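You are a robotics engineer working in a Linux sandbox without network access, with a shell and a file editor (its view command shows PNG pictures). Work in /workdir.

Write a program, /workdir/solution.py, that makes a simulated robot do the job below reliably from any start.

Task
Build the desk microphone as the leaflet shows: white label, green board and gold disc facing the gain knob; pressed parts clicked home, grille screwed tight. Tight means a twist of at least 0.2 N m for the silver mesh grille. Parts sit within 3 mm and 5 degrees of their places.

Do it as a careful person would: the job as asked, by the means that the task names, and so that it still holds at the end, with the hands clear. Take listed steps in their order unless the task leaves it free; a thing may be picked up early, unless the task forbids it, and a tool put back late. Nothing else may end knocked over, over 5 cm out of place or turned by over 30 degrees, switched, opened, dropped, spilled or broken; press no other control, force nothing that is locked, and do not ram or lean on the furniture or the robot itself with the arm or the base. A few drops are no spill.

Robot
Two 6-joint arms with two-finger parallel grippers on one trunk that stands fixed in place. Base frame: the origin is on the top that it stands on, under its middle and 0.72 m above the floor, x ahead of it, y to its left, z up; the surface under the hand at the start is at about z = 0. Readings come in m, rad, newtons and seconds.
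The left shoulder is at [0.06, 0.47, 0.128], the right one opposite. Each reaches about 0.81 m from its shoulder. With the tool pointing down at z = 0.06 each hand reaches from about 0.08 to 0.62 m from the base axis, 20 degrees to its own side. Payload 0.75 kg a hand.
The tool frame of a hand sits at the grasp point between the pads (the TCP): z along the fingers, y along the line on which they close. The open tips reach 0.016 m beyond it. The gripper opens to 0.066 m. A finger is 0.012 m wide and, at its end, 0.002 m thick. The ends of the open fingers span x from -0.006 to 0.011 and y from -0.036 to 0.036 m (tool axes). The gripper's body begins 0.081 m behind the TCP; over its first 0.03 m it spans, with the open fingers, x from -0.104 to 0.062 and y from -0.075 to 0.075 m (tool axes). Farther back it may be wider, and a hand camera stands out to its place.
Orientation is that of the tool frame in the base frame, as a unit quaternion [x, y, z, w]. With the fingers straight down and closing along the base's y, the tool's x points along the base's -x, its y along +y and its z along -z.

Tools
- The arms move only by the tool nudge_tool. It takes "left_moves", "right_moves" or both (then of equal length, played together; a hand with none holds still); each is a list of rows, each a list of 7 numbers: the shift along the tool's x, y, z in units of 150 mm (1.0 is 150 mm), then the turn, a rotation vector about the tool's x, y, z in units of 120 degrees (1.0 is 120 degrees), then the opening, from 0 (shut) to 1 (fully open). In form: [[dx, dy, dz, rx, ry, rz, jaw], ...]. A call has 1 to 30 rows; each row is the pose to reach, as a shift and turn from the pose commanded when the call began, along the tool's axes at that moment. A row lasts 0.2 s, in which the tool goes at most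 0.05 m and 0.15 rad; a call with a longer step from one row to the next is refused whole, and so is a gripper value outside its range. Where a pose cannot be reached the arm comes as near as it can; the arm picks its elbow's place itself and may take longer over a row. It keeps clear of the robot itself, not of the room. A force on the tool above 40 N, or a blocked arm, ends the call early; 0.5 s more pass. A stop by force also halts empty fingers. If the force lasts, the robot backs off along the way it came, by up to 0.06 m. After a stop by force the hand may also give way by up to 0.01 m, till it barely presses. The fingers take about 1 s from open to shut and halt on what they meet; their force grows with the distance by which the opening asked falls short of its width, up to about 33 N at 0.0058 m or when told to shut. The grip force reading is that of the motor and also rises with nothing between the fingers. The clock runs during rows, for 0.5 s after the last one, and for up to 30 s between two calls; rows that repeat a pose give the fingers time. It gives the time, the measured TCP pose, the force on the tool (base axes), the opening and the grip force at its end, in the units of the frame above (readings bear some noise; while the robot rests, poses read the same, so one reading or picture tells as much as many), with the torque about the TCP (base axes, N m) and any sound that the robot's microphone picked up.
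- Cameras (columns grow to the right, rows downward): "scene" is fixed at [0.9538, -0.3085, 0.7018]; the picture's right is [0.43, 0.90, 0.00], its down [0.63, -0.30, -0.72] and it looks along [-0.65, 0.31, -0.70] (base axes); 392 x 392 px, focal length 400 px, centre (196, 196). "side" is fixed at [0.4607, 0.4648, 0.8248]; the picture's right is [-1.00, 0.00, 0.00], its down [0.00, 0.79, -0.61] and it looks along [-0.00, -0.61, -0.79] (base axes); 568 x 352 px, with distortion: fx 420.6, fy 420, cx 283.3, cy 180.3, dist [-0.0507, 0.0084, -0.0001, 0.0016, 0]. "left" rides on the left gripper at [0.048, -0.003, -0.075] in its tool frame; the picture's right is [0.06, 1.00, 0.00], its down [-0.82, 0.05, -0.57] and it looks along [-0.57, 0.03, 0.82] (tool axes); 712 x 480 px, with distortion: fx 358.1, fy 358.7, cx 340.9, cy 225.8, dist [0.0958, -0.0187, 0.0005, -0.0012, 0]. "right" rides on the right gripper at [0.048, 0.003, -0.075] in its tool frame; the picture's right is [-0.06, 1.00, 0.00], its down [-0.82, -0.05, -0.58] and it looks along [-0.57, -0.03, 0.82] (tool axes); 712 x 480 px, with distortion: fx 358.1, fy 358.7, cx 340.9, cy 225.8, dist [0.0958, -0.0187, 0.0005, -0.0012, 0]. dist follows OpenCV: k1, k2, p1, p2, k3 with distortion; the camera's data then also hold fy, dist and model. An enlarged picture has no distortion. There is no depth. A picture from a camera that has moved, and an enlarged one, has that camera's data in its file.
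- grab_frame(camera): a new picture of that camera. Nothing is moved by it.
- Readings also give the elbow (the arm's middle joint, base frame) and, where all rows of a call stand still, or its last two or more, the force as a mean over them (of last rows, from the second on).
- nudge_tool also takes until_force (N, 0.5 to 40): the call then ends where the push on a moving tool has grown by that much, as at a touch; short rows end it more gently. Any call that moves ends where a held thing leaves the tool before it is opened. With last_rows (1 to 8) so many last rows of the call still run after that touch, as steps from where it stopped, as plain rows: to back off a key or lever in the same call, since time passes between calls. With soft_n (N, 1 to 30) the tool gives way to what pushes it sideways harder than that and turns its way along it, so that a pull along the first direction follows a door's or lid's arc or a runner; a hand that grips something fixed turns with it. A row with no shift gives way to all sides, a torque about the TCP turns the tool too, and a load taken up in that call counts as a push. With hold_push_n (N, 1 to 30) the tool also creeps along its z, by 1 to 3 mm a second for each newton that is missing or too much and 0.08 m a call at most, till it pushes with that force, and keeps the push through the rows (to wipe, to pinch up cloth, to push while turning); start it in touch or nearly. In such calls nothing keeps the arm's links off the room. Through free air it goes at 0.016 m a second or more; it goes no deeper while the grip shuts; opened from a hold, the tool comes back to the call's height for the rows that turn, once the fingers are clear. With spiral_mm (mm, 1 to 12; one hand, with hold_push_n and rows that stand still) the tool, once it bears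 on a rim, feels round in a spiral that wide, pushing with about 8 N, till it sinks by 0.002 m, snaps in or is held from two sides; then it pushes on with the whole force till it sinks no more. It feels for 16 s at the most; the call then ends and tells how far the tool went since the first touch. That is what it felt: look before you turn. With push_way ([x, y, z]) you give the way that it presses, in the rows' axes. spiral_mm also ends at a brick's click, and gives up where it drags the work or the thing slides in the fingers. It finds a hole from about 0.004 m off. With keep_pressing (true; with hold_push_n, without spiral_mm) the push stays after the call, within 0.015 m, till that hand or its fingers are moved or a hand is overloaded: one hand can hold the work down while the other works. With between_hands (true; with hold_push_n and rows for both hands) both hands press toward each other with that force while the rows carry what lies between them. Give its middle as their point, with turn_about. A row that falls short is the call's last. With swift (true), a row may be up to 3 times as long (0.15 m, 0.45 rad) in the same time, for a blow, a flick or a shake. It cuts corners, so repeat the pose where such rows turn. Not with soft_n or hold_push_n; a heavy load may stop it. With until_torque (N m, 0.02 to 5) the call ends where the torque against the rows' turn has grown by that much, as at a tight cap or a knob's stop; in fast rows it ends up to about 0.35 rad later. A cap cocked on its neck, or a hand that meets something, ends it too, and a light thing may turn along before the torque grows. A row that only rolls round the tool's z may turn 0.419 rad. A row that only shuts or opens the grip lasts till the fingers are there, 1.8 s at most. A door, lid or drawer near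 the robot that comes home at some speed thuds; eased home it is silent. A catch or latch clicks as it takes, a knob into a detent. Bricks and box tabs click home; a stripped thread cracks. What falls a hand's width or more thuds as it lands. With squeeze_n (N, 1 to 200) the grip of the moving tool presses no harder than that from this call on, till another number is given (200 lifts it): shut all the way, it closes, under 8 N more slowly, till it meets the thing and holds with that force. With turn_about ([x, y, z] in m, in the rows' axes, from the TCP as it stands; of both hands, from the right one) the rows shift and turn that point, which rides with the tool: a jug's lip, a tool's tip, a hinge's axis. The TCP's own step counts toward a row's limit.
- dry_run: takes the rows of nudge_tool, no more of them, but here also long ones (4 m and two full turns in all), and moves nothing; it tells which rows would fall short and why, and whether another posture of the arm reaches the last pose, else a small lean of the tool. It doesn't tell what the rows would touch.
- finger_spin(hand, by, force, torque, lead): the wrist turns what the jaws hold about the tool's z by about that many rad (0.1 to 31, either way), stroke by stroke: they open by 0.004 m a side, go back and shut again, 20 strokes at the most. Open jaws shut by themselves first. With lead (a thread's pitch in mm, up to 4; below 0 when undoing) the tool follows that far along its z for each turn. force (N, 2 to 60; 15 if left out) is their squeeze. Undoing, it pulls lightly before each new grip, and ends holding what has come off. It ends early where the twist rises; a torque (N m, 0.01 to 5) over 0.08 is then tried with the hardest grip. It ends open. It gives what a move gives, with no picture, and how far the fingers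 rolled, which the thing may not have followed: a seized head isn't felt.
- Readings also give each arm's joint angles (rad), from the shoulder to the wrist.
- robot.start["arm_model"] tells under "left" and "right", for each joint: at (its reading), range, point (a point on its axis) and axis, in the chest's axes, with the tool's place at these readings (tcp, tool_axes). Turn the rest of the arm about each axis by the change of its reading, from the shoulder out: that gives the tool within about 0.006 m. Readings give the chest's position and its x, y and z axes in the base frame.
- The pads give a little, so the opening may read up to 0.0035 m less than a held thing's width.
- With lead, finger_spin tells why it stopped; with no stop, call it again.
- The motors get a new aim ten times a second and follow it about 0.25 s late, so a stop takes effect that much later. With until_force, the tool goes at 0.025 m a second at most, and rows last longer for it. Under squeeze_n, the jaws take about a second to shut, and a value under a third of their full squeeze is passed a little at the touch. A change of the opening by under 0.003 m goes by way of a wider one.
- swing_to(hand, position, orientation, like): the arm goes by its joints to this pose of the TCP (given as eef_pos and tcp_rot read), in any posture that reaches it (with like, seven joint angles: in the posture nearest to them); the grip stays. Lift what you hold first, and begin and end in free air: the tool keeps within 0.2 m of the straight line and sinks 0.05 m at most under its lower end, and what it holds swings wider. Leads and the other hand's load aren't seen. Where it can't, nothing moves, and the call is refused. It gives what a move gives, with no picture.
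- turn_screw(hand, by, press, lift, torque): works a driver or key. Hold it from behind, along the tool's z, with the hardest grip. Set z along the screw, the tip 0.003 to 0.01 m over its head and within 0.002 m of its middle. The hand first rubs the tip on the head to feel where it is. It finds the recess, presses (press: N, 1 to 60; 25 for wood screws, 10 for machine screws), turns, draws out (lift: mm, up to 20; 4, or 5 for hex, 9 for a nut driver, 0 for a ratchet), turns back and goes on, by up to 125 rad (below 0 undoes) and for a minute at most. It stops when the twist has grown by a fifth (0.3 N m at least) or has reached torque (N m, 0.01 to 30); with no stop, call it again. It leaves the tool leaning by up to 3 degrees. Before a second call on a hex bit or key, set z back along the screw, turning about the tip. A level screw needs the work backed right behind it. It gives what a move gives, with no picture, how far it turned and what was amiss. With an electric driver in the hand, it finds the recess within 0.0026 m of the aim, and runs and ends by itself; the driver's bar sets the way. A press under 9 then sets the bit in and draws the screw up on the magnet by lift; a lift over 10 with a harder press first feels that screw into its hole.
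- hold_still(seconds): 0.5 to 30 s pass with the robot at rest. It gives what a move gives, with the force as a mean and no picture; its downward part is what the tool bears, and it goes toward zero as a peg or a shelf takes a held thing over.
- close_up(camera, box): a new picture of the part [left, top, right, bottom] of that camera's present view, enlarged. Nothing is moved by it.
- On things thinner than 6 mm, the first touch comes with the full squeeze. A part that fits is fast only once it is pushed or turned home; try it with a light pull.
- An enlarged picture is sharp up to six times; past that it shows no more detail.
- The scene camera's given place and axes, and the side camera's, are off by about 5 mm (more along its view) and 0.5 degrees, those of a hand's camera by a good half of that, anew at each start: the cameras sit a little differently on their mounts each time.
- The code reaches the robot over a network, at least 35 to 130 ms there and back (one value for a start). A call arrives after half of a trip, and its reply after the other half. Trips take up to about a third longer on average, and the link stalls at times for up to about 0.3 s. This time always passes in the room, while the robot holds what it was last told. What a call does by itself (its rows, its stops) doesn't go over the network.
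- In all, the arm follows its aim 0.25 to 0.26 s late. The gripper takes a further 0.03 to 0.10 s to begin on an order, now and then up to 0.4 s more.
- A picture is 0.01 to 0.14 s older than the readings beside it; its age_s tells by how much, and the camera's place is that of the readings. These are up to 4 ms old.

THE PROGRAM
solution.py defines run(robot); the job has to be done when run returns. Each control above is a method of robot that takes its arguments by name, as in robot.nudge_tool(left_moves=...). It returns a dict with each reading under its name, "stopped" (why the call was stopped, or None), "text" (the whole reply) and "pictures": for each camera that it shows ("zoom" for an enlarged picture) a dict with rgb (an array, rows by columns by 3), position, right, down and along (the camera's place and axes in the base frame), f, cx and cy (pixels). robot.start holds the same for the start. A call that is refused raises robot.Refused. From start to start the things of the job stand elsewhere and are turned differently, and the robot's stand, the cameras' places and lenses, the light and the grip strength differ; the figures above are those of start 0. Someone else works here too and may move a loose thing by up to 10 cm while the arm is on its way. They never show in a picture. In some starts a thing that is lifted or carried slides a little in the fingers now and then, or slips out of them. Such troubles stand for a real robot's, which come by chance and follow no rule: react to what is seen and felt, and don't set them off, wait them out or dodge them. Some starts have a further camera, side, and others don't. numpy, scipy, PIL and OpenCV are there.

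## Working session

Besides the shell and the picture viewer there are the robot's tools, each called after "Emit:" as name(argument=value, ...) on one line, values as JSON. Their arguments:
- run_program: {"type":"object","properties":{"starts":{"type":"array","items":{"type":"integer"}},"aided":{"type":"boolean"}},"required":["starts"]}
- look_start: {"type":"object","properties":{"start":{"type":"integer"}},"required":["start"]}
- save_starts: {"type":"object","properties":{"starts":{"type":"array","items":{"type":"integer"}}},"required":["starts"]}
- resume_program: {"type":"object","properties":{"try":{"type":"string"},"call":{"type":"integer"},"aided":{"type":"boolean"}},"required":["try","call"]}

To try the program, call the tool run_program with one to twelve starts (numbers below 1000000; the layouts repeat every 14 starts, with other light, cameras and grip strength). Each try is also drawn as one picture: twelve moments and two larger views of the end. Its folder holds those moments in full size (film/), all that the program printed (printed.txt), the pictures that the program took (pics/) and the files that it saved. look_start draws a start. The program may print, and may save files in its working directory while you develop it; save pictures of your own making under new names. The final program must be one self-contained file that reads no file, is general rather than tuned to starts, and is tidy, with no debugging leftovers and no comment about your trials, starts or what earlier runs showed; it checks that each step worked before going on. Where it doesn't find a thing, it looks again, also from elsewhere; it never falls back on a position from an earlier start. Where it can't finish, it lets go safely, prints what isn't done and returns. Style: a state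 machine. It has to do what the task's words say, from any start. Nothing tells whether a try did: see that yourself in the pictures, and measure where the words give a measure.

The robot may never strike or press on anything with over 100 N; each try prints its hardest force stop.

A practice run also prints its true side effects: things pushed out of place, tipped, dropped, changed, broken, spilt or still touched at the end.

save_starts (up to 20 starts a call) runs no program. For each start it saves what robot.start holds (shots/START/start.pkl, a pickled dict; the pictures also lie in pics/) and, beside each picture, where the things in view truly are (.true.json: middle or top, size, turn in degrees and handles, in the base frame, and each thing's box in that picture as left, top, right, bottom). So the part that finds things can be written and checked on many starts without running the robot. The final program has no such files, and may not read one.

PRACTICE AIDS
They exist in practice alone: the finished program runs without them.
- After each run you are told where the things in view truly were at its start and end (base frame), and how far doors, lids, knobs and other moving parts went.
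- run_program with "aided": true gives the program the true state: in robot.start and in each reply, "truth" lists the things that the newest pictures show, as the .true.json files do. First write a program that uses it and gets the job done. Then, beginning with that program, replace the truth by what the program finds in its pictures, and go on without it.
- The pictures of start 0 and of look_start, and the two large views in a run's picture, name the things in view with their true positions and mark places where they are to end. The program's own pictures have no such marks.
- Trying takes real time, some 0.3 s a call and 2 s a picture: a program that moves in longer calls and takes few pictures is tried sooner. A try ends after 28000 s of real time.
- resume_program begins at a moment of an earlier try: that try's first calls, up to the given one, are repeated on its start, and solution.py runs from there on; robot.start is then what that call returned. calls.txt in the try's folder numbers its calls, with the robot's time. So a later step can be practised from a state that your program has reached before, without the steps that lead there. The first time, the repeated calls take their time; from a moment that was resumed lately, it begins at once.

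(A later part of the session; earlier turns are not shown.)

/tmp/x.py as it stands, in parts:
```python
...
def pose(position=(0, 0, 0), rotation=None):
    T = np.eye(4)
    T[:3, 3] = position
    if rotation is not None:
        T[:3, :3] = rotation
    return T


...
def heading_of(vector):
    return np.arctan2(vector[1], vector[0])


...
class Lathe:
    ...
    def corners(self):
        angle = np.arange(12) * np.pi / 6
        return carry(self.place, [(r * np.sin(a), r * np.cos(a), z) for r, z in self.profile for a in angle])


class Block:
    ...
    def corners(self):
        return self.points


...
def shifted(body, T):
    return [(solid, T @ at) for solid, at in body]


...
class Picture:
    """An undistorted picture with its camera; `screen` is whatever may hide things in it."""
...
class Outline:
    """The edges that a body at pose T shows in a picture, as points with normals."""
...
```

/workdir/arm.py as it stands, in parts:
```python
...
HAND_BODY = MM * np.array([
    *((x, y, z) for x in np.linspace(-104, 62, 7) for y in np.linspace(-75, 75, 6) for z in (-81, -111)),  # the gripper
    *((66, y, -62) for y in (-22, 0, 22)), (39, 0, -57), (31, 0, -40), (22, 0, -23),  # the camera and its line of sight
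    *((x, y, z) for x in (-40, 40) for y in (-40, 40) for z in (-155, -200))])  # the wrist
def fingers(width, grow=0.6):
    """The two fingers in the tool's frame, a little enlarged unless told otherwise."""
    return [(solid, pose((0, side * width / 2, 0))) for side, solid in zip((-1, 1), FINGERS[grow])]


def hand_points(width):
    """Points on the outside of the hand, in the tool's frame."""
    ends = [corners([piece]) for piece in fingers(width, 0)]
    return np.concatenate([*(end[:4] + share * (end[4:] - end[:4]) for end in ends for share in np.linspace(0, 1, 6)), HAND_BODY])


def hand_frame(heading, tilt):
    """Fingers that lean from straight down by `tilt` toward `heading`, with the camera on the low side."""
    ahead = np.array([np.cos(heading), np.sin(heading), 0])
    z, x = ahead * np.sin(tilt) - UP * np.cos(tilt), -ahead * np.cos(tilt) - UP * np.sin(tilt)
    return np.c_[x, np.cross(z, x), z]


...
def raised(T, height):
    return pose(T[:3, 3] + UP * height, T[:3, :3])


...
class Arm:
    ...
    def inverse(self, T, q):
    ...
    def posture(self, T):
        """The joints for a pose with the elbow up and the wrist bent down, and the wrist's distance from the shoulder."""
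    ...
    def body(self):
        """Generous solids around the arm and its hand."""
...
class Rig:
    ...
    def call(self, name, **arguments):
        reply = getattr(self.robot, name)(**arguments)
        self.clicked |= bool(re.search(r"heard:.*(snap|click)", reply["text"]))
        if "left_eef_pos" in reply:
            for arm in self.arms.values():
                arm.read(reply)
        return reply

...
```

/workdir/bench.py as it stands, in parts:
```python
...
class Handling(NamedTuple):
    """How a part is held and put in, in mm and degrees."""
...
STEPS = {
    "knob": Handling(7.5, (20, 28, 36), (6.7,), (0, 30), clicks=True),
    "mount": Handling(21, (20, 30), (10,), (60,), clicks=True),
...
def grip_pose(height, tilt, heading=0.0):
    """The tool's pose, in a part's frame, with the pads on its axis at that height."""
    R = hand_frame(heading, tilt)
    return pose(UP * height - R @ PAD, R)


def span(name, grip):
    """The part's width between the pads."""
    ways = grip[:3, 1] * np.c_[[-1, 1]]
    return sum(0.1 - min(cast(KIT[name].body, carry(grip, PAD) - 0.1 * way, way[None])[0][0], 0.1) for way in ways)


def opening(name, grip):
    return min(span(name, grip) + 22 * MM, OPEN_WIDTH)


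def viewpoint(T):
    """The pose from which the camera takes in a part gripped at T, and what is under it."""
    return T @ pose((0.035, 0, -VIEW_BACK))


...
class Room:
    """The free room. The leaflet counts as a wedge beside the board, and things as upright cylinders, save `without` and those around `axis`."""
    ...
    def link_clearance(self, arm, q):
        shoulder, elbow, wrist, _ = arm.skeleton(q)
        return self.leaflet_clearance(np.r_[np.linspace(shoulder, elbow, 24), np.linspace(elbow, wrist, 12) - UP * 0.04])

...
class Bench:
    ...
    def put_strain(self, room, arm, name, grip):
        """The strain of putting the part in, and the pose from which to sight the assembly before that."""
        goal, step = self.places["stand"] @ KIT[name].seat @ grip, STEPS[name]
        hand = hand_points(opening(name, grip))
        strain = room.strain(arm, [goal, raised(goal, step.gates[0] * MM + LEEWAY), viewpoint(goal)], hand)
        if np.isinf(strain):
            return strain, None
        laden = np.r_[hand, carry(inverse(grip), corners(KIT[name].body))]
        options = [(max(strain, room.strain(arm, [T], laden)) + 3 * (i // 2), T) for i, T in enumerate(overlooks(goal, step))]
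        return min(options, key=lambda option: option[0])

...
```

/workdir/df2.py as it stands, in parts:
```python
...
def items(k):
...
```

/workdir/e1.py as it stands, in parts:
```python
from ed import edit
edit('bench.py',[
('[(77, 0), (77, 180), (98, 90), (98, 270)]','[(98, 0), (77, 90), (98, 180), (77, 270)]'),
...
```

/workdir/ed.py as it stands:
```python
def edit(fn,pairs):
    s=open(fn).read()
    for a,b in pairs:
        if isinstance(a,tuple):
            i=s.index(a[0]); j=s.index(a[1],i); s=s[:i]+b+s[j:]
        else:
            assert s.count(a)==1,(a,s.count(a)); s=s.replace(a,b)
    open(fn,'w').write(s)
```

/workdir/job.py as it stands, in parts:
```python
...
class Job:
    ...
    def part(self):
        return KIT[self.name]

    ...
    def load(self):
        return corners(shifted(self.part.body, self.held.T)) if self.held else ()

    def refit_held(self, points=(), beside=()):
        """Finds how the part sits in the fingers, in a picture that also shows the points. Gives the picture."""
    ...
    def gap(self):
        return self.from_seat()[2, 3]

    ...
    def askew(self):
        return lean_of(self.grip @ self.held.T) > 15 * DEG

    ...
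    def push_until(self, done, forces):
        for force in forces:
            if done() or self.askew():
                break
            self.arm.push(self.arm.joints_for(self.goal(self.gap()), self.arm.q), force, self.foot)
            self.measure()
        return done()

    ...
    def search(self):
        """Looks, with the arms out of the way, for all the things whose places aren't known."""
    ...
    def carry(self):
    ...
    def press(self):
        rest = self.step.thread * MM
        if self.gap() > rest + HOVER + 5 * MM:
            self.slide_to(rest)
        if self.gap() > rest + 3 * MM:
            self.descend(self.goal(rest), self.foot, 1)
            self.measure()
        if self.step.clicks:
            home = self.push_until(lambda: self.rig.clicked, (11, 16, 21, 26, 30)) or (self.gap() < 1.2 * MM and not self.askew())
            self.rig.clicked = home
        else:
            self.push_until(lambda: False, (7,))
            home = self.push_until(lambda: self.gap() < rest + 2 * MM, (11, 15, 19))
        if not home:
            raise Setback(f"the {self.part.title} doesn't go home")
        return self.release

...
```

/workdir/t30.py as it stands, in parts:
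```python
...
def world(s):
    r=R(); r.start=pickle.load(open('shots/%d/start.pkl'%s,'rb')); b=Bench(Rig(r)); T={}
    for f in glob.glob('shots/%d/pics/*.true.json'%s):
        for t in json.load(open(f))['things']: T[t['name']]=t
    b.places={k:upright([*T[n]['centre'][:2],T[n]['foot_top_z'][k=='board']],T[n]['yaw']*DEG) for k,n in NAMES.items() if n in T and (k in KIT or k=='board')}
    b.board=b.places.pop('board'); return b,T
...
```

View /workdir/pics/m.png

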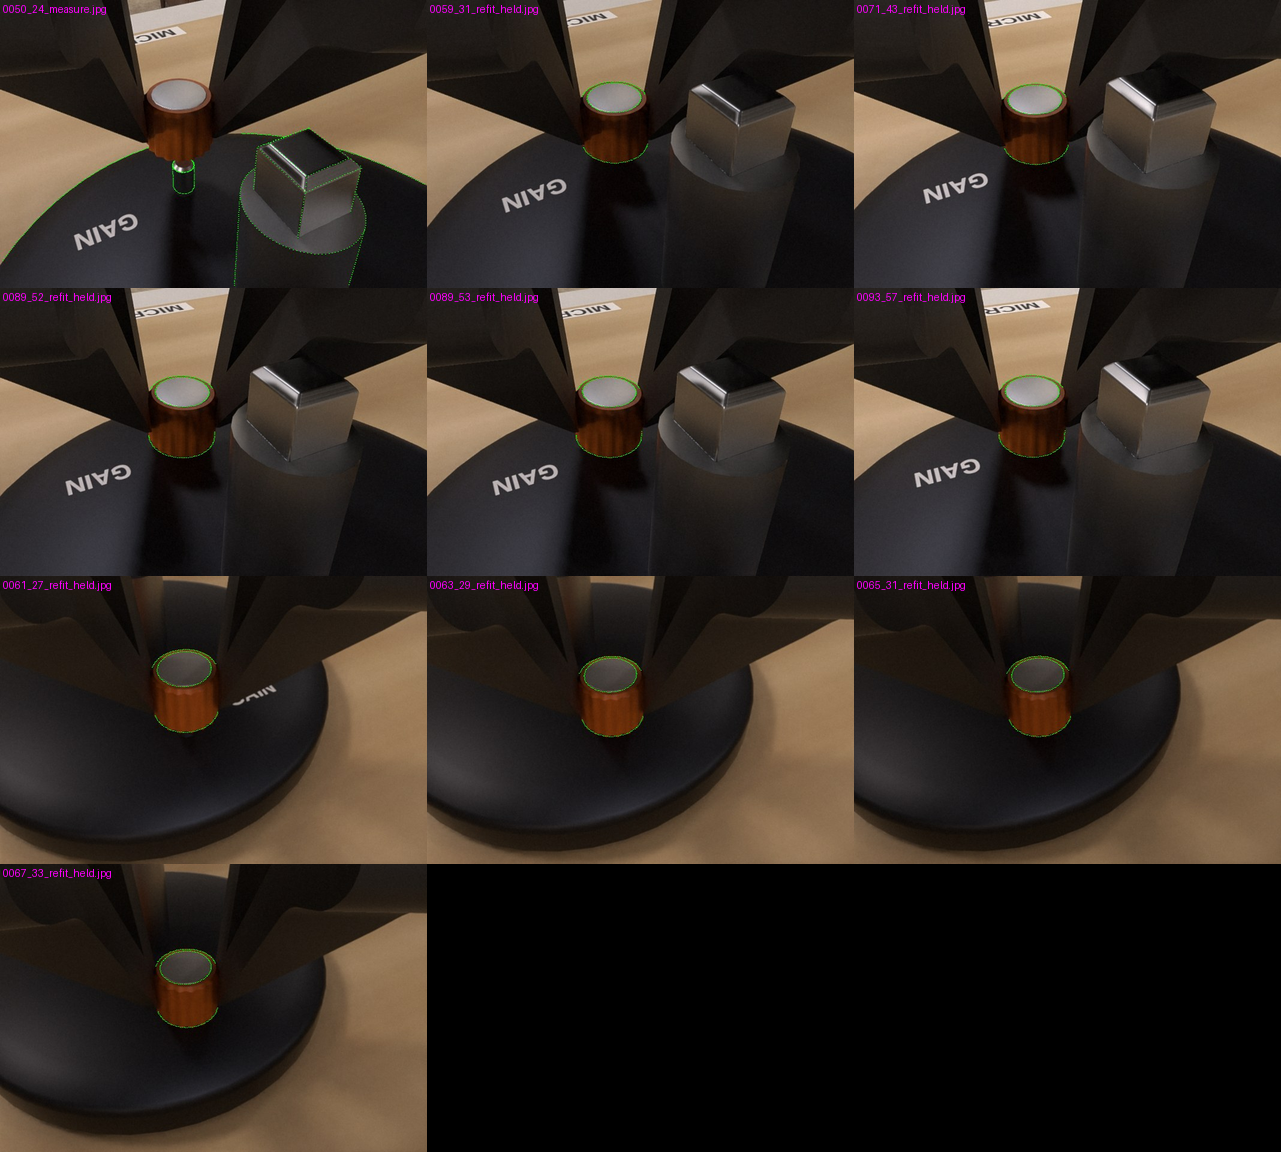

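```bash
cd /workdir && cat > t39.py <<'E'
import pickle,glob,sys
from job import *
import devrun
def dense(width):
    ends=[corners([p]) for p in fingers(width,0)]; out=[]
    for e in ends:
        for s in np.linspace(0,1,38):
            c=e[:4]+s*(e[4:]-e[:4])
            for a,b in((0,1),(1,3),(3,2),(2,0)): out+=list(np.linspace(c[a],c[b],14))
    return np.array(out)
def clear(P):  # stand frame
    post=np.maximum(np.hypot(P[:,0],P[:,1])-.009,P[:,2]-.050); peg=np.max([abs(P[:,0])-.005,abs(P[:,1])-.005,P[:,2]-.060],axis=0)
    return min(post.min(),peg.min())/MM
if __name__=='__main__':
  shut,opened=dense(.017),dense(.0396)
  for s in (100,102,105,106,109,104,107):
    for f in sorted(glob.glob('runs/045_start%d/st/*.pkl'%s)):
        j,st,g=pickle.load(open(f,'rb'))
        if j.name!='knob': break
        if st=='press':
            S=j.seat.T@inverse(j.part.seat); T=inverse(S)@raised(j.arm.tool,-j.gap()); print(s,f[-8:],'shut %.1f open %.1f'%(clear(carry(T,shut)),clear(carry(T,opened))))
  print('head  '+' '.join('%11d'%t for t in (0,6,12,20,28,36)))
  for h in range(-90,91,10):
    print('%4d  '%h+' '.join('%5.1f/%5.1f'%tuple(clear(carry(KIT['knob'].seat@grip_pose(7.5*MM,t*DEG,h*DEG),P)) for P in(shut,opened)) for t in (0,6,12,20,28,36)))
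E
python3 t39.py; for f in runs/0{29,30,34,36,43,45}_start*/log.txt; do echo -n "$(grep -c 'heard: snap' $f):$(grep -c "STATE advance \['\(knob\|mount\|chassis\|capsule\)" $f) "; done
```

```text
100 0052.pkl shut -1.3 open 4.0
102 0080.pkl shut -1.7 open 4.2
102 0108.pkl shut -0.3 open 7.0
105 0204.pkl shut -1.3 open 4.7
106 0059.pkl shut -1.6 open 4.0
106 0089.pkl shut -1.1 open 5.3
109 0055.pkl shut -1.7 open 4.1
109 0083.pkl shut -0.3 open 7.0
104 0086.pkl shut 22.0 open 20.6
107 0063.pkl shut 21.5 open 19.7
head            0           6          12          20          28          36
 -90   19.1/ 19.9  14.4/ 18.7  10.2/ 18.0   8.0/ 17.4   6.2/ 16.2   4.4/ 15.6
 -80   15.7/ 16.6  11.8/ 15.3   8.4/ 14.6   3.7/ 11.9   2.1/  9.4  -0.5/  8.6
 -70   13.0/ 13.1   9.7/ 11.5   6.3/  9.9   2.2/  6.9  -1.3/  4.0  -4.6/  1.7
 -60   10.3/ 10.2   7.2/  7.1   4.3/  4.8   0.6/  1.9  -2.7/ -0.8  -4.5/ -3.2
 -50    7.2/  7.4   4.5/  4.3   1.8/  1.8  -1.6/ -1.6  -4.8/ -4.7  -5.7/ -5.7
 -40    4.3/  4.3   1.9/  1.6  -0.1/ -0.6  -3.3/ -3.8  -3.5/ -5.0  -4.0/ -8.4
 -30    3.5/  0.6   1.9/ -1.8  -0.1/ -3.8   0.3/ -5.6   0.6/ -8.2   1.1/ -7.5
 -20    3.5/ -3.4   1.9/ -3.7   2.5/ -4.4   3.3/ -4.2   3.8/ -3.8   4.7/ -3.5
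 -10    4.1/ -2.2   4.6/ -1.8   5.2/ -1.8   5.6/ -1.2   6.9/ -0.7   7.6/  0.1
   0    5.9/ -0.5   6.7/ -0.5   7.0/  0.1   7.8/  1.0   9.3/  1.8  10.8/  2.8
  10    7.8/  0.1   8.7/  0.6   9.1/  1.2  10.6/  2.2  11.8/  3.5  13.6/  5.2
  20    7.7/ -0.2   8.8/  0.7   9.9/  1.6  11.5/  3.2  13.6/  5.8  16.6/  8.1
  30    6.3/ -0.5   8.2/  1.0   9.6/  2.7  12.0/  5.3  15.6/  8.9  18.6/ 10.1
  40    5.5/  0.1   7.8/  2.6  10.3/  5.1  13.9/  9.0  18.3/ 12.0  19.3/ 12.5
  50    5.5/  3.0   8.8/  5.4  11.6/  8.5  16.3/ 12.5  20.0/ 15.3  19.9/ 15.6
  60    6.4/  5.5   9.5/  8.2  13.2/ 11.4  18.6/ 16.0  21.1/ 18.9  21.0/ 18.8
  70    7.5/ 10.3  11.5/ 11.9  15.3/ 14.4  21.3/ 19.7  22.5/ 21.8  22.4/ 21.7
  80    9.7/ 14.7  13.7/ 15.6  17.9/ 17.6  24.4/ 23.8  24.1/ 25.1  24.0/ 25.0
  90   11.9/ 18.0  16.3/ 18.9  21.4/ 21.4  25.9/ 28.9  25.7/ 28.7  25.6/ 28.6
4:4 4:4 4:4 4:4 4:4 4:4 4:4 4:4 4:4 4:4 4:4 4:4 4:4 4:4 4:4 4:4 2:2 1:1 1:1 4:4 4:4 4:4 3:3 2:2 4:4 4:4 4:4 4:4 4:4 4:4 4:4 4:4 4:4 
```

```bash
cd /workdir && cat t30.py; (time python3 t30.py > o1.txt) 2>&1 | grep real; python3 - <<'E'
from ed import edit
edit('arm.py',[
(('def hand_points(width):','def hand_frame'),'''def hand_points(*widths):
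    """Points on the outside of the hand, in the tool's frame, with the fingers at each of the openings."""
    ends = [corners([piece]) for width in widths for piece in fingers(width, 0)]
    return np.concatenate([*(np.linspace(end[:4], end[4:], 13).reshape(-1, 3) for end in ends), HAND_BODY])


'''),
('''        self.clicked |= bool(re.search(r"heard:.*(snap|click)", reply["text"]))
''','''        for noise in re.findall("snap|click|pop", "".join(re.findall("heard:.*", reply["text"]))):
            self.clicked = noise != "pop"
'''),
])
edit('bench.py',[
('"knob": Handling(7.5, (20, 28, 36),','"knob": Handling(7.5, (8, 14, 20, 28),'),
('''        hand = hand_points(opening(name, grip))
        strain = room.strain(arm, [goal,''','''        hand = hand_points(span(name, grip), opening(name, grip))
        strain = room.strain(arm, [goal,'''),
])
edit('job.py',[
('''            home = self.push_until(lambda: self.rig.clicked, (11, 16, 21, 26, 30)) or (self.gap() < 1.2 * MM and not self.askew())
            self.rig.clicked = home
''','''            home = self.push_until(lambda: self.rig.clicked, (11, 16, 21, 26, 30))
'''),
])
E
(time python3 t30.py > o2.txt) 2>&1 | grep real; cat o1.txt; echo; cat o2.txt
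```

```text
import json,glob,pickle
from job import *
from dev import NAMES
class R: pass
def world(s):
    r=R(); r.start=pickle.load(open('shots/%d/start.pkl'%s,'rb')); b=Bench(Rig(r)); T={}
    for f in glob.glob('shots/%d/pics/*.true.json'%s):
        for t in json.load(open(f))['things']: T[t['name']]=t
    b.places={k:upright([*T[n]['centre'][:2],T[n]['foot_top_z'][k=='board']],T[n]['yaw']*DEG) for k,n in NAMES.items() if n in T and (k in KIT or k=='board')}
    b.board=b.places.pop('board'); return b,T
if __name__=='__main__':
  from t28 import clear
  for s in (0,2,4,5,8,11,12,17,21,15,6,10,13,23):
    b,T=world(s); busy=None; row=[]
    for k in STEPS:
        if k not in b.places: row.append(k[:2]+' unseen'); b.seats[k]=KIT[k].seat; continue
        try: arm,grip=b.plan_grip(k,busy)
        except Setback as e: row.append(k+' FAIL'); b.seats[k]=KIT[k].seat; del b.places[k]; continue
        G=b.places.pop(k)@grip; ov=b.plan_overlook(arm,k,inverse(grip)); busy=arm
        goal=b.places['stand']@KIT[k].seat; goal=spun(goal,yaw_of(inverse(goal)@ov@inverse(grip)))@grip
        cl=[clear(arm,arm.posture(X)[0],T['leaflet'])[0][0] for X in (G,goal)]; cl=min(99,*[c if c>-60 else 99 for c in cl])
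        b.seats[k]=KIT[k].seat; row.append('%s %s%2.0f c%2.0f'%(k[:2],arm.side[0],np.degrees(np.arccos(-G[2,2])),cl))
        if k=='grille':
            axis=b.places['stand']@KIT[k].seat; a,g,h=b.plan_strokes(axis); q,r=a.posture(axis@g); row.append('SCREW %s%.0f r%.3f c%.0f'%(a.side[0],np.degrees(np.arccos(-g[2,2])),r,clear(a,q,T['leaflet'])[0][0]))
    print('%2d'%s,' | '.join(row))
real	0m38.363s
real	0m50.717s
 0 kn r28 c30 | mo r20 c83 | ch r18 c86 | tu r32 c26 | ri l30 c99 | ca r15 c68 | gr r32 c60 | SCREW r0 r0.562 c52 | fo l40 c99
 2 kn r28 c36 | mo r20 c89 | ch r18 c97 | tu r32 c35 | ri l30 c99 | ca r15 c63 | gr r32 c55 | SCREW r0 r0.563 c53 | fo l40 c99
 4 kn r28 c32 | mo r20 c88 | ch r18 c89 | tu r40 c34 | ri l30 c99 | ca r15 c70 | gr r32 c52 | SCREW r0 r0.564 c53 | fo l40 c99
 5 kn r28 c20 | mo r20 c61 | ch r18 c76 | tu r32 c27 | ri l30 c99 | ca r15 c29 | gr r32 c21 | SCREW r0 r0.572 c25 | fo l40 c99
 8 kn r28 c32 | mo r20 c75 | ch r18 c89 | tu r32 c38 | ri l30 c99 | ca r15 c44 | gr r32 c35 | SCREW r0 r0.566 c41 | fo l40 c99
11 kn r28 c37 | mo r20 c86 | ch r18 c98 | tu r40 c43 | ri l30 c99 | ca r15 c58 | gr r32 c49 | SCREW r0 r0.563 c51 | fo l40 c99
12 kn r28 c15 | mo r20 c68 | ch r18 c74 | tu r40 c21 | ri l30 c99 | ca r15 c38 | gr r32 c31 | SCREW r0 r0.574 c25 | fo l40 c99
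17 kn r28 c30 | mo r20 c72 | ch r18 c88 | tu r40 c43 | ri l30 c99 | ca r15 c40 | gr r32 c33 | SCREW r0 r0.567 c37 | fo l40 c99
21 kn r28 c32 | mo r20 c88 | ch r18 c95 | tu r40 c38 | ri l30 c99 | ca r15 c58 | gr r32 c49 | SCREW r0 r0.574 c42 | fo l40 c99
15 kn r36 c99 | mo l20 c47 | ch l18 c33 | tu r40 c99 | ri l26 c 7 | ca l15 c54 | gr l32 c26 | SCREW l0 r0.573 c22 | fo l40 c14
 6 kn r20 c99 | mo r30 c99 | ch r18 c99 | tu r32 c99 | ri r30 c99 | ca l25 c87 | gr l32 c40 | SCREW r0 r0.588 c484 | fo l32 c31
10 kn r20 c99 | mo r30 c99 | ch r18 c99 | tu r32 c99 | ri r30 c99 | ca l15 c80 | gr l32 c64 | SCREW l0 r0.581 c29 | fo l40 c48
13 kn r20 c99 | mo r20 c99 | ch r18 c99 | tu r32 c99 | ri r30 c99 | ca l25 c99 | gr l32 c65 | SCREW r0 r0.569 c438 | fo l32 c48
23 kn r20 c99 | mo l20 c46 | ch r18 c99 | tu r32 c99 | ri r30 c99 | ca l15 c82 | gr l32 c79 | SCREW l0 r0.580 c32 | fo l40 c56

 0 kn r20 c14 | mo r20 c83 | ch r18 c86 | tu r32 c26 | ri l30 c99 | ca r15 c68 | gr r32 c60 | SCREW r0 r0.562 c52 | fo l40 c99
 2 kn r20 c20 | mo r20 c89 | ch r18 c97 | tu r32 c35 | ri l30 c99 | ca r15 c63 | gr r32 c55 | SCREW r0 r0.563 c53 | fo l40 c99
 4 kn r20 c14 | mo r20 c88 | ch r18 c89 | tu r40 c34 | ri l30 c99 | ca r15 c70 | gr r32 c52 | SCREW r0 r0.564 c53 | fo l40 c99
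 5 kn r20 c 5 | mo r20 c61 | ch r18 c76 | tu r32 c27 | ri l30 c99 | ca r15 c29 | gr r32 c21 | SCREW r0 r0.572 c25 | fo l40 c99
 8 kn r20 c16 | mo r20 c75 | ch r18 c89 | tu r32 c38 | ri l30 c99 | ca r15 c44 | gr r32 c35 | SCREW r0 r0.566 c41 | fo l40 c99
11 kn r20 c21 | mo r20 c86 | ch r18 c98 | tu r40 c43 | ri l30 c99 | ca r15 c58 | gr r32 c49 | SCREW r0 r0.563 c51 | fo l40 c99
12 kn r20 c-2 | mo r20 c68 | ch r18 c74 | tu r40 c21 | ri l30 c99 | ca r15 c38 | gr r32 c31 | SCREW r0 r0.574 c25 | fo l40 c99
17 kn r20 c14 | mo r20 c72 | ch r18 c88 | tu r40 c43 | ri l30 c99 | ca r15 c40 | gr r32 c33 | SCREW r0 r0.567 c37 | fo l40 c99
21 kn r20 c14 | mo r20 c88 | ch r18 c95 | tu r40 c38 | ri l30 c99 | ca r15 c58 | gr r32 c49 | SCREW r0 r0.574 c42 | fo l40 c99
15 kn r28 c99 | mo l20 c47 | ch l18 c33 | tu r40 c99 | ri l26 c 7 | ca l15 c54 | gr l32 c26 | SCREW l0 r0.573 c22 | fo l40 c14
 6 kn r14 c99 | mo r30 c99 | ch r18 c99 | tu r32 c99 | ri r30 c99 | ca l25 c87 | gr l32 c40 | SCREW r0 r0.588 c484 | fo l32 c31
10 kn r20 c99 | mo r30 c99 | ch r18 c99 | tu r32 c99 | ri r30 c99 | ca l15 c80 | gr l32 c64 | SCREW l0 r0.581 c29 | fo l40 c48
13 kn r14 c99 | mo r20 c99 | ch r18 c99 | tu r32 c99 | ri r30 c99 | ca l25 c99 | gr l32 c65 | SCREW r0 r0.569 c438 | fo l32 c48
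23 kn r14 c99 | mo l20 c46 | ch r18 c99 | tu r32 c99 | ri r30 c99 | ca l15 c82 | gr l32 c79 | SCREW l0 r0.580 c32 | fo l40 c56
```

```bash
cd /workdir && cat t28.py | head -14; cat > t40.py <<'E'
from t39 import *
from t30 import world
from t28 import clear as lclear
shut,opened=dense(.017),dense(.0396)
b,T=world(0); arm=b.rig.arms['right']
def vis(G):
    cam=G@arm.mount; P=Picture(np.zeros((480,712,3),np.uint8),cam,358,(340,225),shifted(fingers(.017),G))
    a=len(Outline(P,KIT['knob'].body,KIT['knob'].seat,1.5).points); P.screen+=KIT['stand'].body[:3]
    return len(Outline(P,KIT['knob'].body,KIT['knob'].seat,1.5).points)/a
for hgt,dx in((7.5,0),(10,0),(10,2.5),(11,2.5)):
  print('pad',hgt,'dx',dx,' '.join('%16d'%t for t in (14,20,24,28)))
  for h in (-90,-85,-80,-75,-70,-65,-60):
    Gs=[KIT['knob'].seat@grip_pose(hgt*MM,t*DEG,h*DEG)@pose((-dx*MM,0,0)) for t in (14,20,24,28)]
    print('%4d  '%h+' '.join('%5.1f/%5.1f v%.2f'%(clear(carry(G,shut)),clear(carry(G,opened)),vis(G)) for G in Gs))
for s in (0,2,4,5,8,11,12,17,21):
    b,T=world(s); arm=b.rig.arms['right']; row=[]
    for t in (8,14,20,24,28):
        cs=[]
        for P in (b.places['knob'],b.places['stand']@KIT['knob'].seat):
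            h=heading_of(P[:3,3]-arm.shoulder); q,r=arm.posture(pose(P[:3,3])@grip_pose(.0085,t*DEG,h)); cs+=[lclear(arm,q,T['leaflet'])[0][0]]
        row.append('t%d %4.0f/%4.0f'%(t,*cs))
    print(s,' | '.join(row))
E
python3 t40.py
```

```text
import sys,glob,pickle,devrun
from job import *
def clear(arm,q,lf):
    L=upright([*lf['centre'][:2],0],lf['yaw']*DEG); sk=carry(inverse(L),arm.skeleton(q)); out=[]
    for a,b in zip(sk[:2],sk[1:3]):
        P=np.linspace(a,b,80); E=np.c_[np.clip(P[:,0],-.21,.21),np.full(80,.045),np.full(80,.265)]
        d=np.linalg.norm(P-E,axis=1); k=d.argmin(); out.append((d.min()*1e3*np.sign(P[k,2]-.265),float(k/79)))
    return out
if __name__=='__main__':
  for run in sys.argv[1:]:
    rows=[]
    for f in sorted(glob.glob('runs/%s/st/*.pkl'%run)):
        j,s,g=pickle.load(open(f,'rb'))
        if j.arm and int(f[-8:-4])<420 and j.todo and clear(j.arm,j.arm.q,g["truth"]["leaflet"])[0][0]>-60:
pad 7.5 dx 0               14               20               24               28
 -90    8.7/ 17.8 v0.89   8.0/ 17.4 v0.78   7.6/ 16.6 v0.49   6.2/ 16.2 v0.10
 -85    8.4/ 16.2 v0.89   5.6/ 14.5 v0.77   5.3/ 13.4 v0.43   4.5/ 12.7 v0.04
 -80    7.1/ 14.4 v0.92   3.7/ 11.9 v0.82   2.6/ 10.4 v0.60   2.1/  9.4 v0.38
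 -75    6.6/ 11.9 v1.00   3.3/  9.4 v0.88   1.3/  8.0 v0.76  -0.8/  6.4 v0.67
 -70    5.5/  9.4 v1.00   2.2/  6.9 v1.00   0.4/  5.3 v0.93  -1.3/  4.0 v0.93
 -65    4.6/  6.6 v1.00   1.7/  4.9 v1.00  -0.1/  3.2 v1.00  -2.4/  1.5 v1.00
 -60    3.2/  4.2 v1.00   0.6/  1.9 v1.00  -1.4/  0.7 v1.00  -2.7/ -0.8 v1.00
pad 10 dx 0               14               20               24               28
 -90    9.6/ 17.8 v1.00   8.0/ 17.4 v0.78   7.6/ 16.7 v0.54   7.0/ 16.2 v0.10
 -85    9.1/ 16.2 v1.00   5.6/ 14.8 v0.76   5.3/ 13.8 v0.52   4.9/ 12.8 v0.05
 -80    7.9/ 14.4 v1.00   4.4/ 12.5 v0.82   2.6/ 10.8 v0.67   2.2/  9.8 v0.38
 -75    7.2/ 12.2 v1.00   4.4/  9.9 v0.87   2.4/  8.5 v0.80   0.1/  7.0 v0.67
 -70    5.9/  9.5 v1.00   2.9/  7.6 v1.00   1.1/  6.0 v0.91  -0.5/  4.7 v0.91
 -65    5.3/  7.0 v1.00   2.6/  5.1 v1.00   0.7/  4.0 v1.00  -1.5/  2.4 v1.00
 -60    3.8/  4.4 v1.00   1.1/  2.6 v1.00  -0.3/  1.1 v1.00  -2.0/ -0.0 v1.00
pad 10 dx 2.5               14               20               24               28
 -90   11.5/ 18.2 v1.00   8.4/ 17.8 v0.78   8.0/ 17.4 v0.60   7.7/ 16.6 v0.22
 -85   10.7/ 16.7 v1.00   7.0/ 16.0 v0.76   5.6/ 14.8 v0.60   5.3/ 13.5 v0.16
 -80    9.7/ 14.9 v1.00   6.4/ 13.6 v0.83   4.4/ 12.0 v0.70   2.6/ 10.8 v0.48
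 -75    8.7/ 12.8 v1.00   5.3/ 11.6 v0.88   3.4/ 10.0 v0.83   1.3/  8.1 v0.67
 -70    7.8/ 10.3 v1.00   5.0/  8.8 v1.00   2.9/  7.8 v0.93   1.1/  6.3 v0.89
 -65    6.5/  7.8 v1.00   3.6/  6.1 v1.00   1.7/  5.0 v1.00   0.2/  3.7 v1.00
 -60    5.7/  5.6 v1.00   3.2/  3.6 v1.00   1.2/  2.2 v1.00  -0.3/  1.1 v1.00
pad 11 dx 2.5               14               20               24               28
 -90   12.0/ 18.2 v1.00   8.4/ 17.8 v0.80   8.0/ 17.6 v0.63   7.7/ 16.7 v0.36
 -85   10.7/ 16.7 v1.00   7.7/ 16.2 v0.77   5.6/ 14.8 v0.64   5.3/ 13.7 v0.30
 -80    9.9/ 14.9 v1.00   6.4/ 14.0 v0.85   4.4/ 12.5 v0.71   2.6/ 10.8 v0.53
 -75    8.8/ 12.8 v1.00   6.3/ 11.6 v0.91   4.3/ 10.0 v0.82   2.3/  8.7 v0.69
 -70    7.8/ 10.4 v1.00   5.0/  8.9 v1.00   2.9/  7.8 v0.94   1.1/  6.3 v0.88
 -65    7.0/  8.0 v1.00   4.4/  6.3 v1.00   2.6/  5.0 v1.00   0.7/  3.9 v1.00
 -60    5.7/  5.6 v1.00   3.2/  3.8 v1.00   1.2/  2.6 v1.00  -0.2/  1.1 v1.00
0 t8  -21/  24 | t14    2/  40 | t20   15/  53 | t24   23/  60 | t28   31/  67
2 t8  -16/  24 | t14    5/  40 | t20   21/  54 | t24   30/  62 | t28   37/  68
4 t8  -25/  24 | t14   -3/  41 | t20   15/  55 | t24   24/  62 | t28   32/  69
5 t8  -29/   2 | t14   -9/  17 | t20    6/  30 | t24   14/  38 | t28   21/  44
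8 t8  -19/  14 | t14    1/  30 | t20   17/  44 | t24   26/  51 | t28   33/  57
11 t8  -13/  22 | t14    7/  39 | t20   22/  52 | t24   30/  60 | t28   38/  66
12 t8  -38/   2 | t14  -17/  18 | t20   -1/  31 | t24    9/  39 | t28   16/  46
17 t8  -19/  11 | t14    2/  27 | t20   15/  41 | t24   24/  48 | t28   31/  55
21 t8  -26/  17 | t14   -3/  35 | t20   15/  49 | t24   25/  57 | t28   33/  64
```

```bash
cd /workdir && cat > t41.py <<'E'
from t39 import *
from t30 import world
from t28 import clear as lclear
shut,opened=dense(.017),dense(.0396)
b,T=world(0); arm=b.rig.arms['right']
def vis(G,gap,view=False):
    K=raised(KIT['knob'].seat,gap*MM); G=viewpoint(G) if view else raised(G,gap*MM)
    cam=G@arm.mount; P=Picture(np.zeros((480,712,3),np.uint8),cam,358,(340,225),shifted(fingers(.04 if view else .017),G))
    a=len(Outline(P,KIT['knob'].body,K,1.5).points); P.screen+=KIT['stand'].body[:3]
    return len(Outline(P,KIT['knob'].body,K,1.5).points)/a
print('clearance, visible share at gap 13.7, 6.7, 3.7, 0, from viewpoint')
for t in (24,28,32):
  for h in (-90,-85,-82,-80,-77,-75):
    G=KIT['knob'].seat@grip_pose(8.5*MM,t*DEG,h*DEG)
    print(t,h,'%.1f (at 3.7: %.1f)'%(clear(carry(G,shut)),clear(carry(raised(G,.0037),shut))),' '.join('%.2f'%vis(G,g) for g in(13.7,6.7,3.7,0)),'%.2f'%vis(G,0,True))
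for s in (0,5,12):
    b,T=world(s); arm=b.rig.arms['right']; row=[]; room=Room(b)
    for t in (14,20,24,28,32,36):
        P=b.places['knob']; h=heading_of(P[:3,3]-arm.shoulder); q,r=arm.posture(pose(P[:3,3])@grip_pose(.0085,t*DEG,h))
        row.append('t%d c%.0f wedge%.0f'%(t,lclear(arm,q,T['leaflet'])[0][0],room.link_clearance(arm,q)/MM))
    print(s,' | '.join(row))
E
python3 t41.py; awk '/STATE carry/{f=1} /STATE advance/{exit} f' runs/045_start105/log.txt | grep "REL\|SETBACK" | cut -c1-120 | head -40
```

```text
clearance, visible share at gap 13.7, 6.7, 3.7, 0, from viewpoint
24 -90 7.6 (at 3.7: 7.6) 1.00 0.79 0.77 0.50 0.73
24 -85 5.3 (at 3.7: 5.3) 1.00 0.78 0.78 0.47 0.68
24 -82 3.7 (at 3.7: 3.7) 1.00 0.83 0.80 0.58 0.72
24 -80 2.6 (at 3.7: 3.4) 1.00 0.86 0.82 0.64 0.74
24 -77 1.8 (at 3.7: 2.9) 1.00 0.89 0.85 0.72 0.80
24 -75 1.3 (at 3.7: 2.9) 1.00 0.92 0.87 0.78 0.82
28 -90 6.8 (at 3.7: 7.4) 0.82 0.72 0.49 0.10 0.57
28 -85 4.8 (at 3.7: 4.9) 0.82 0.72 0.48 0.03 0.54
28 -82 3.4 (at 3.7: 3.4) 0.86 0.77 0.57 0.25 0.61
28 -80 2.1 (at 3.7: 2.2) 0.88 0.81 0.63 0.39 0.63
28 -77 0.2 (at 3.7: 0.9) 0.91 0.84 0.70 0.55 0.68
28 -75 -0.6 (at 3.7: 0.7) 0.94 0.86 0.76 0.67 0.71
32 -90 5.2 (at 3.7: 6.3) 0.79 0.44 0.11 0.07 0.24
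32 -85 3.2 (at 3.7: 4.3) 0.79 0.44 0.10 0.06 0.32
32 -82 1.9 (at 3.7: 3.1) 0.83 0.51 0.26 0.22 0.42
32 -80 1.7 (at 3.7: 1.8) 0.86 0.57 0.40 0.35 0.48
32 -77 -0.4 (at 3.7: -0.1) 0.88 0.66 0.56 0.51 0.56
32 -75 -1.6 (at 3.7: -1.3) 0.90 0.73 0.67 0.61 0.63
0 t14 c2 wedge-15 | t20 c15 wedge-6 | t24 c23 wedge-1 | t28 c31 wedge3 | t32 c37 wedge7 | t36 c42 wedge10
5 t14 c-9 wedge-13 | t20 c6 wedge-3 | t24 c14 wedge2 | t28 c21 wedge6 | t32 c27 wedge10 | t36 c32 wedge14
12 t14 c-17 wedge-18 | t20 c-1 wedge-6 | t24 c9 wedge1 | t28 c16 wedge6 | t32 c22 wedge11 | t36 c27 wedge14
  REL -1.8 -3.2 13.9 -1.1 -0.3 0.0 c0 F [2. 1. 0.] w 0.017 true z 13 xy [-2. -2.] tilt 1
  REL -0.3 -0.8 13.5 -0.5 0.4 0.0 c0 F [ 3.  4. -1.] w 0.017 true z 13 xy [-0. -0.] tilt 0
  REL -0.4 0.2 4.9 0.2 0.9 -0.0 c0 F [-4. -7.  4.] w 0.017 true z 4 xy [-1.  0.] tilt 1
  REL -0.1 -0.3 4.3 0.2 0.3 -0.0 c0 F [4. 4. 7.] w 0.017 true z 4 xy [-0. -0.] tilt 0
  REL -0.1 -0.3 4.3 0.2 0.3 -0.0 c0 F [ 2.  3. 11.] w 0.017 true z 4 xy [-0. -0.] tilt 0
  REL 0.4 -1.1 9.6 -0.4 -0.2 0.0 c1 F [ 0.  3. -1.] w 0.017 true z 9 xy [ 1. -1.] tilt 1
  REL 0.2 -0.3 6.2 -0.3 -0.2 0.0 c1 F [0. 1. 4.] w 0.017 true z 6 xy [-0. -0.] tilt 1
  REL -0.1 0.4 5.0 0.4 -0.2 0.0 c1 F [-2. -6.  2.] w 0.017 true z 4 xy [-0.  1.] tilt 1
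  REL -0.3 0.4 4.6 0.7 -0.2 0.0 c1 F [3. 2. 8.] w 0.017 true z 4 xy [-1.  0.] tilt 1
  REL 0.7 -1.2 9.4 0.1 -0.2 0.0 c2 F [-3. -4. -2.] w 0.017 true z 9 xy [ 1. -1.] tilt 1
  REL -0.7 -1.4 10.6 0.1 0.6 -0.0 c2 F [ 2.  1. -0.] w 0.017 true z 10 xy [-1. -1.] tilt 0
  REL -0.5 -1.1 7.2 0.2 0.6 -0.0 c2 F [-2. -2.  4.] w 0.017 true z 7 xy [-1. -1.] tilt 1
  REL 0.0 -1.0 6.4 0.3 0.3 -0.0 c2 F [ 1.  3. 11.] w 0.017 true z 6 xy [-0. -0.] tilt 0
  REL 0.0 -0.2 4.0 0.6 -0.0 0.0 c2 F [1. 1. 9.] w 0.017 true z 3 xy [-0. -0.] tilt 1
  REL 0.6 0.4 11.7 -0.5 -0.2 0.0 c3 F [-2. -4. -2.] w 0.017 true z 11 xy [1. 0.] tilt 1
  REL -0.0 0.6 5.4 0.1 0.0 -0.0 c3 F [-3. -6.  3.] w 0.017 true z 5 xy [-0.  1.] tilt 0
  REL -0.3 0.4 5.1 0.1 0.2 -0.0 c3 F [3. 4. 4.] w 0.017 true z 5 xy [-0.  1.] tilt 0
  REL -0.1 0.3 5.2 -0.2 0.3 0.0 c3 F [7. 8. 8.] w 0.017 true z 5 xy [-1.  0.] tilt 0
  REL -2.4 0.9 10.1 -0.1 0.1 0.0 c4 F [-0.  1. -1.] w 0.017 true z 10 xy [-3.  1.] tilt 0
  REL 0.2 -1.9 11.2 -0.9 -0.5 0.0 c4 F [-0. -2.  0.] w 0.017 true z 11 xy [-1. -2.] tilt 1
  REL 0.3 -1.3 6.8 -0.3 -0.4 0.0 c4 F [ -8. -11.   7.] w 0.017 true z 6 xy [ 0. -2.] tilt 1
  REL 0.2 -0.7 6.7 -0.1 0.0 0.0 c4 F [-2. -4.  2.] w 0.017 true z 6 xy [-0. -0.] tilt 0
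  REL 0.0 0.4 4.3 0.5 0.1 -0.0 c4 F [-2. -2.  5.] w 0.017 true z 4 xy [1. 0.] tilt 1
  REL 2.3 -1.6 15.2 -1.3 -0.3 0.0 c5 F [-1. -1. -2.] w 0.017 true z 15 xy [ 1. -2.] tilt 1
  REL 0.2 -0.4 14.6 -1.0 0.3 0.0 c5 F [ 3.  4. -2.] w 0.017 true z 14 xy [-0. -0.] tilt 1
  REL -0.0 0.6 5.5 -0.3 0.4 0.0 c5 F [-2. -3.  5.] w 0.017 true z 5 xy [-1.  0.] tilt 0
  REL 0.0 0.8 5.0 0.2 0.4 -0.0 c5 F [1. 1. 2.] w 0.017 true z 5 xy [-1.  0.] tilt 0
  REL -0.3 0.5 4.6 0.1 0.3 -0.0 c5 F [ 3.  4. 10.] w 0.017 true z 4 xy [-0. -0.] tilt 0
  SETBACK the gain knob keeps catching on a rim
  REL -4.4 -0.9 15.1 -0.7 -0.5 0.0 c0 F [-2. -4.  1.] w 0.017 true z 15 xy [-4. -2.] tilt 1
  REL 0.7 -2.2 16.7 -1.5 0.1 0.0 c0 F [-0.  0. -1.] w 0.017 true z 16 xy [ 1. -2.] tilt 1
  REL 0.7 -0.6 6.3 -0.4 0.4 0.0 c0 F [-3. -4.  6.] w 0.017 true z 6 xy [ 1. -1.] tilt 0
  REL 0.3 0.1 5.8 0.1 -0.1 0.0 c0 F [ 2. -2.  2.] w 0.017 true z 5 xy [ 1. -1.] tilt 1
  REL 0.0 -0.0 5.6 0.0 0.1 -0.0 c0 F [4. 4. 8.] w 0.017 true z 5 xy [-0. -0.] tilt 0
  REL 3.8 -0.3 16.5 -1.0 -0.2 0.0 c1 F [3. 5. 1.] w 0.017 true z 16 xy [ 4. -1.] tilt 1
  REL -0.2 -1.1 16.8 -1.0 0.3 0.0 c1 F [-1. -3.  0.] w 0.017 true z 16 xy [ 0. -2.] tilt 1
  REL -0.2 0.5 5.7 0.2 0.4 -0.0 c1 F [-3. -7.  3.] w 0.017 true z 5 xy [-0. -0.] tilt 0
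  REL -0.4 0.0 5.1 0.2 0.3 -0.0 c1 F [2. 4. 6.] w 0.017 true z 5 xy [-0. -0.] tilt 0
  REL -0.4 -0.1 4.8 0.2 0.2 -0.0 c1 F [-1. -1. 10.] w 0.017 true z 4 xy [-0. -0.] tilt 0
  REL -2.1 -3.6 12.3 -0.5 -0.3 0.0 c2 F [ 2.  4. -2.] w 0.017 true z 12 xy [-2. -4.] tilt 1
```

```bash
cd /workdir; cat runs/045_start*/log.txt runs/043_start6*/log.txt | awk '/STATE/{p=$5} /refit_held/{n=substr($4,2)+0; if(!(p in m)||n<m[p]) m[p]=n; c[p]++; s[p]+=n} END{for(k in m) print k,m[k],s[k]/c[k]}'
```

```text
['tube'] 209 443.704
['mount'] 795 893.885
['knob'] 60 140.767
['ring'] 253 539.402
['chassis'] 622 784.279
['grille'] 434 455.417
['foam'] 217 248.328
['capsule'] 167 244.176
```

```bash
cd /workdir && cat > t42.py <<'E'
import pickle,glob,collections
from job import *
import devrun
R=collections.defaultdict(list)
for f in glob.glob('runs/045_start10[047]/o/*refit_held.pkl'):
    d=pickle.load(open(f,'rb')); P=Picture(cv2.imdecode(d['png'],1),d['camera'],d['f'],d['centre'],d['screen'])
    a=len(Outline(P,d['body'],d['T']).points); P.screen=P.screen[:2]; b=len(Outline(P,d['body'],d['T']).points)
    R[d['body'][0][0].colour+str(len(d['body']))].append(a/b)
for k,v in R.items(): print(k,len(v),np.round(min(v),2))
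E
python3 t42.py
```

```text
blue1 36 0.72
red1 34 1.0
gold1 31 0.56
orange2 31 1.0
white3 31 0.94
mesh2 37 1.0
black6 27 1.0
black4 34 1.0
```

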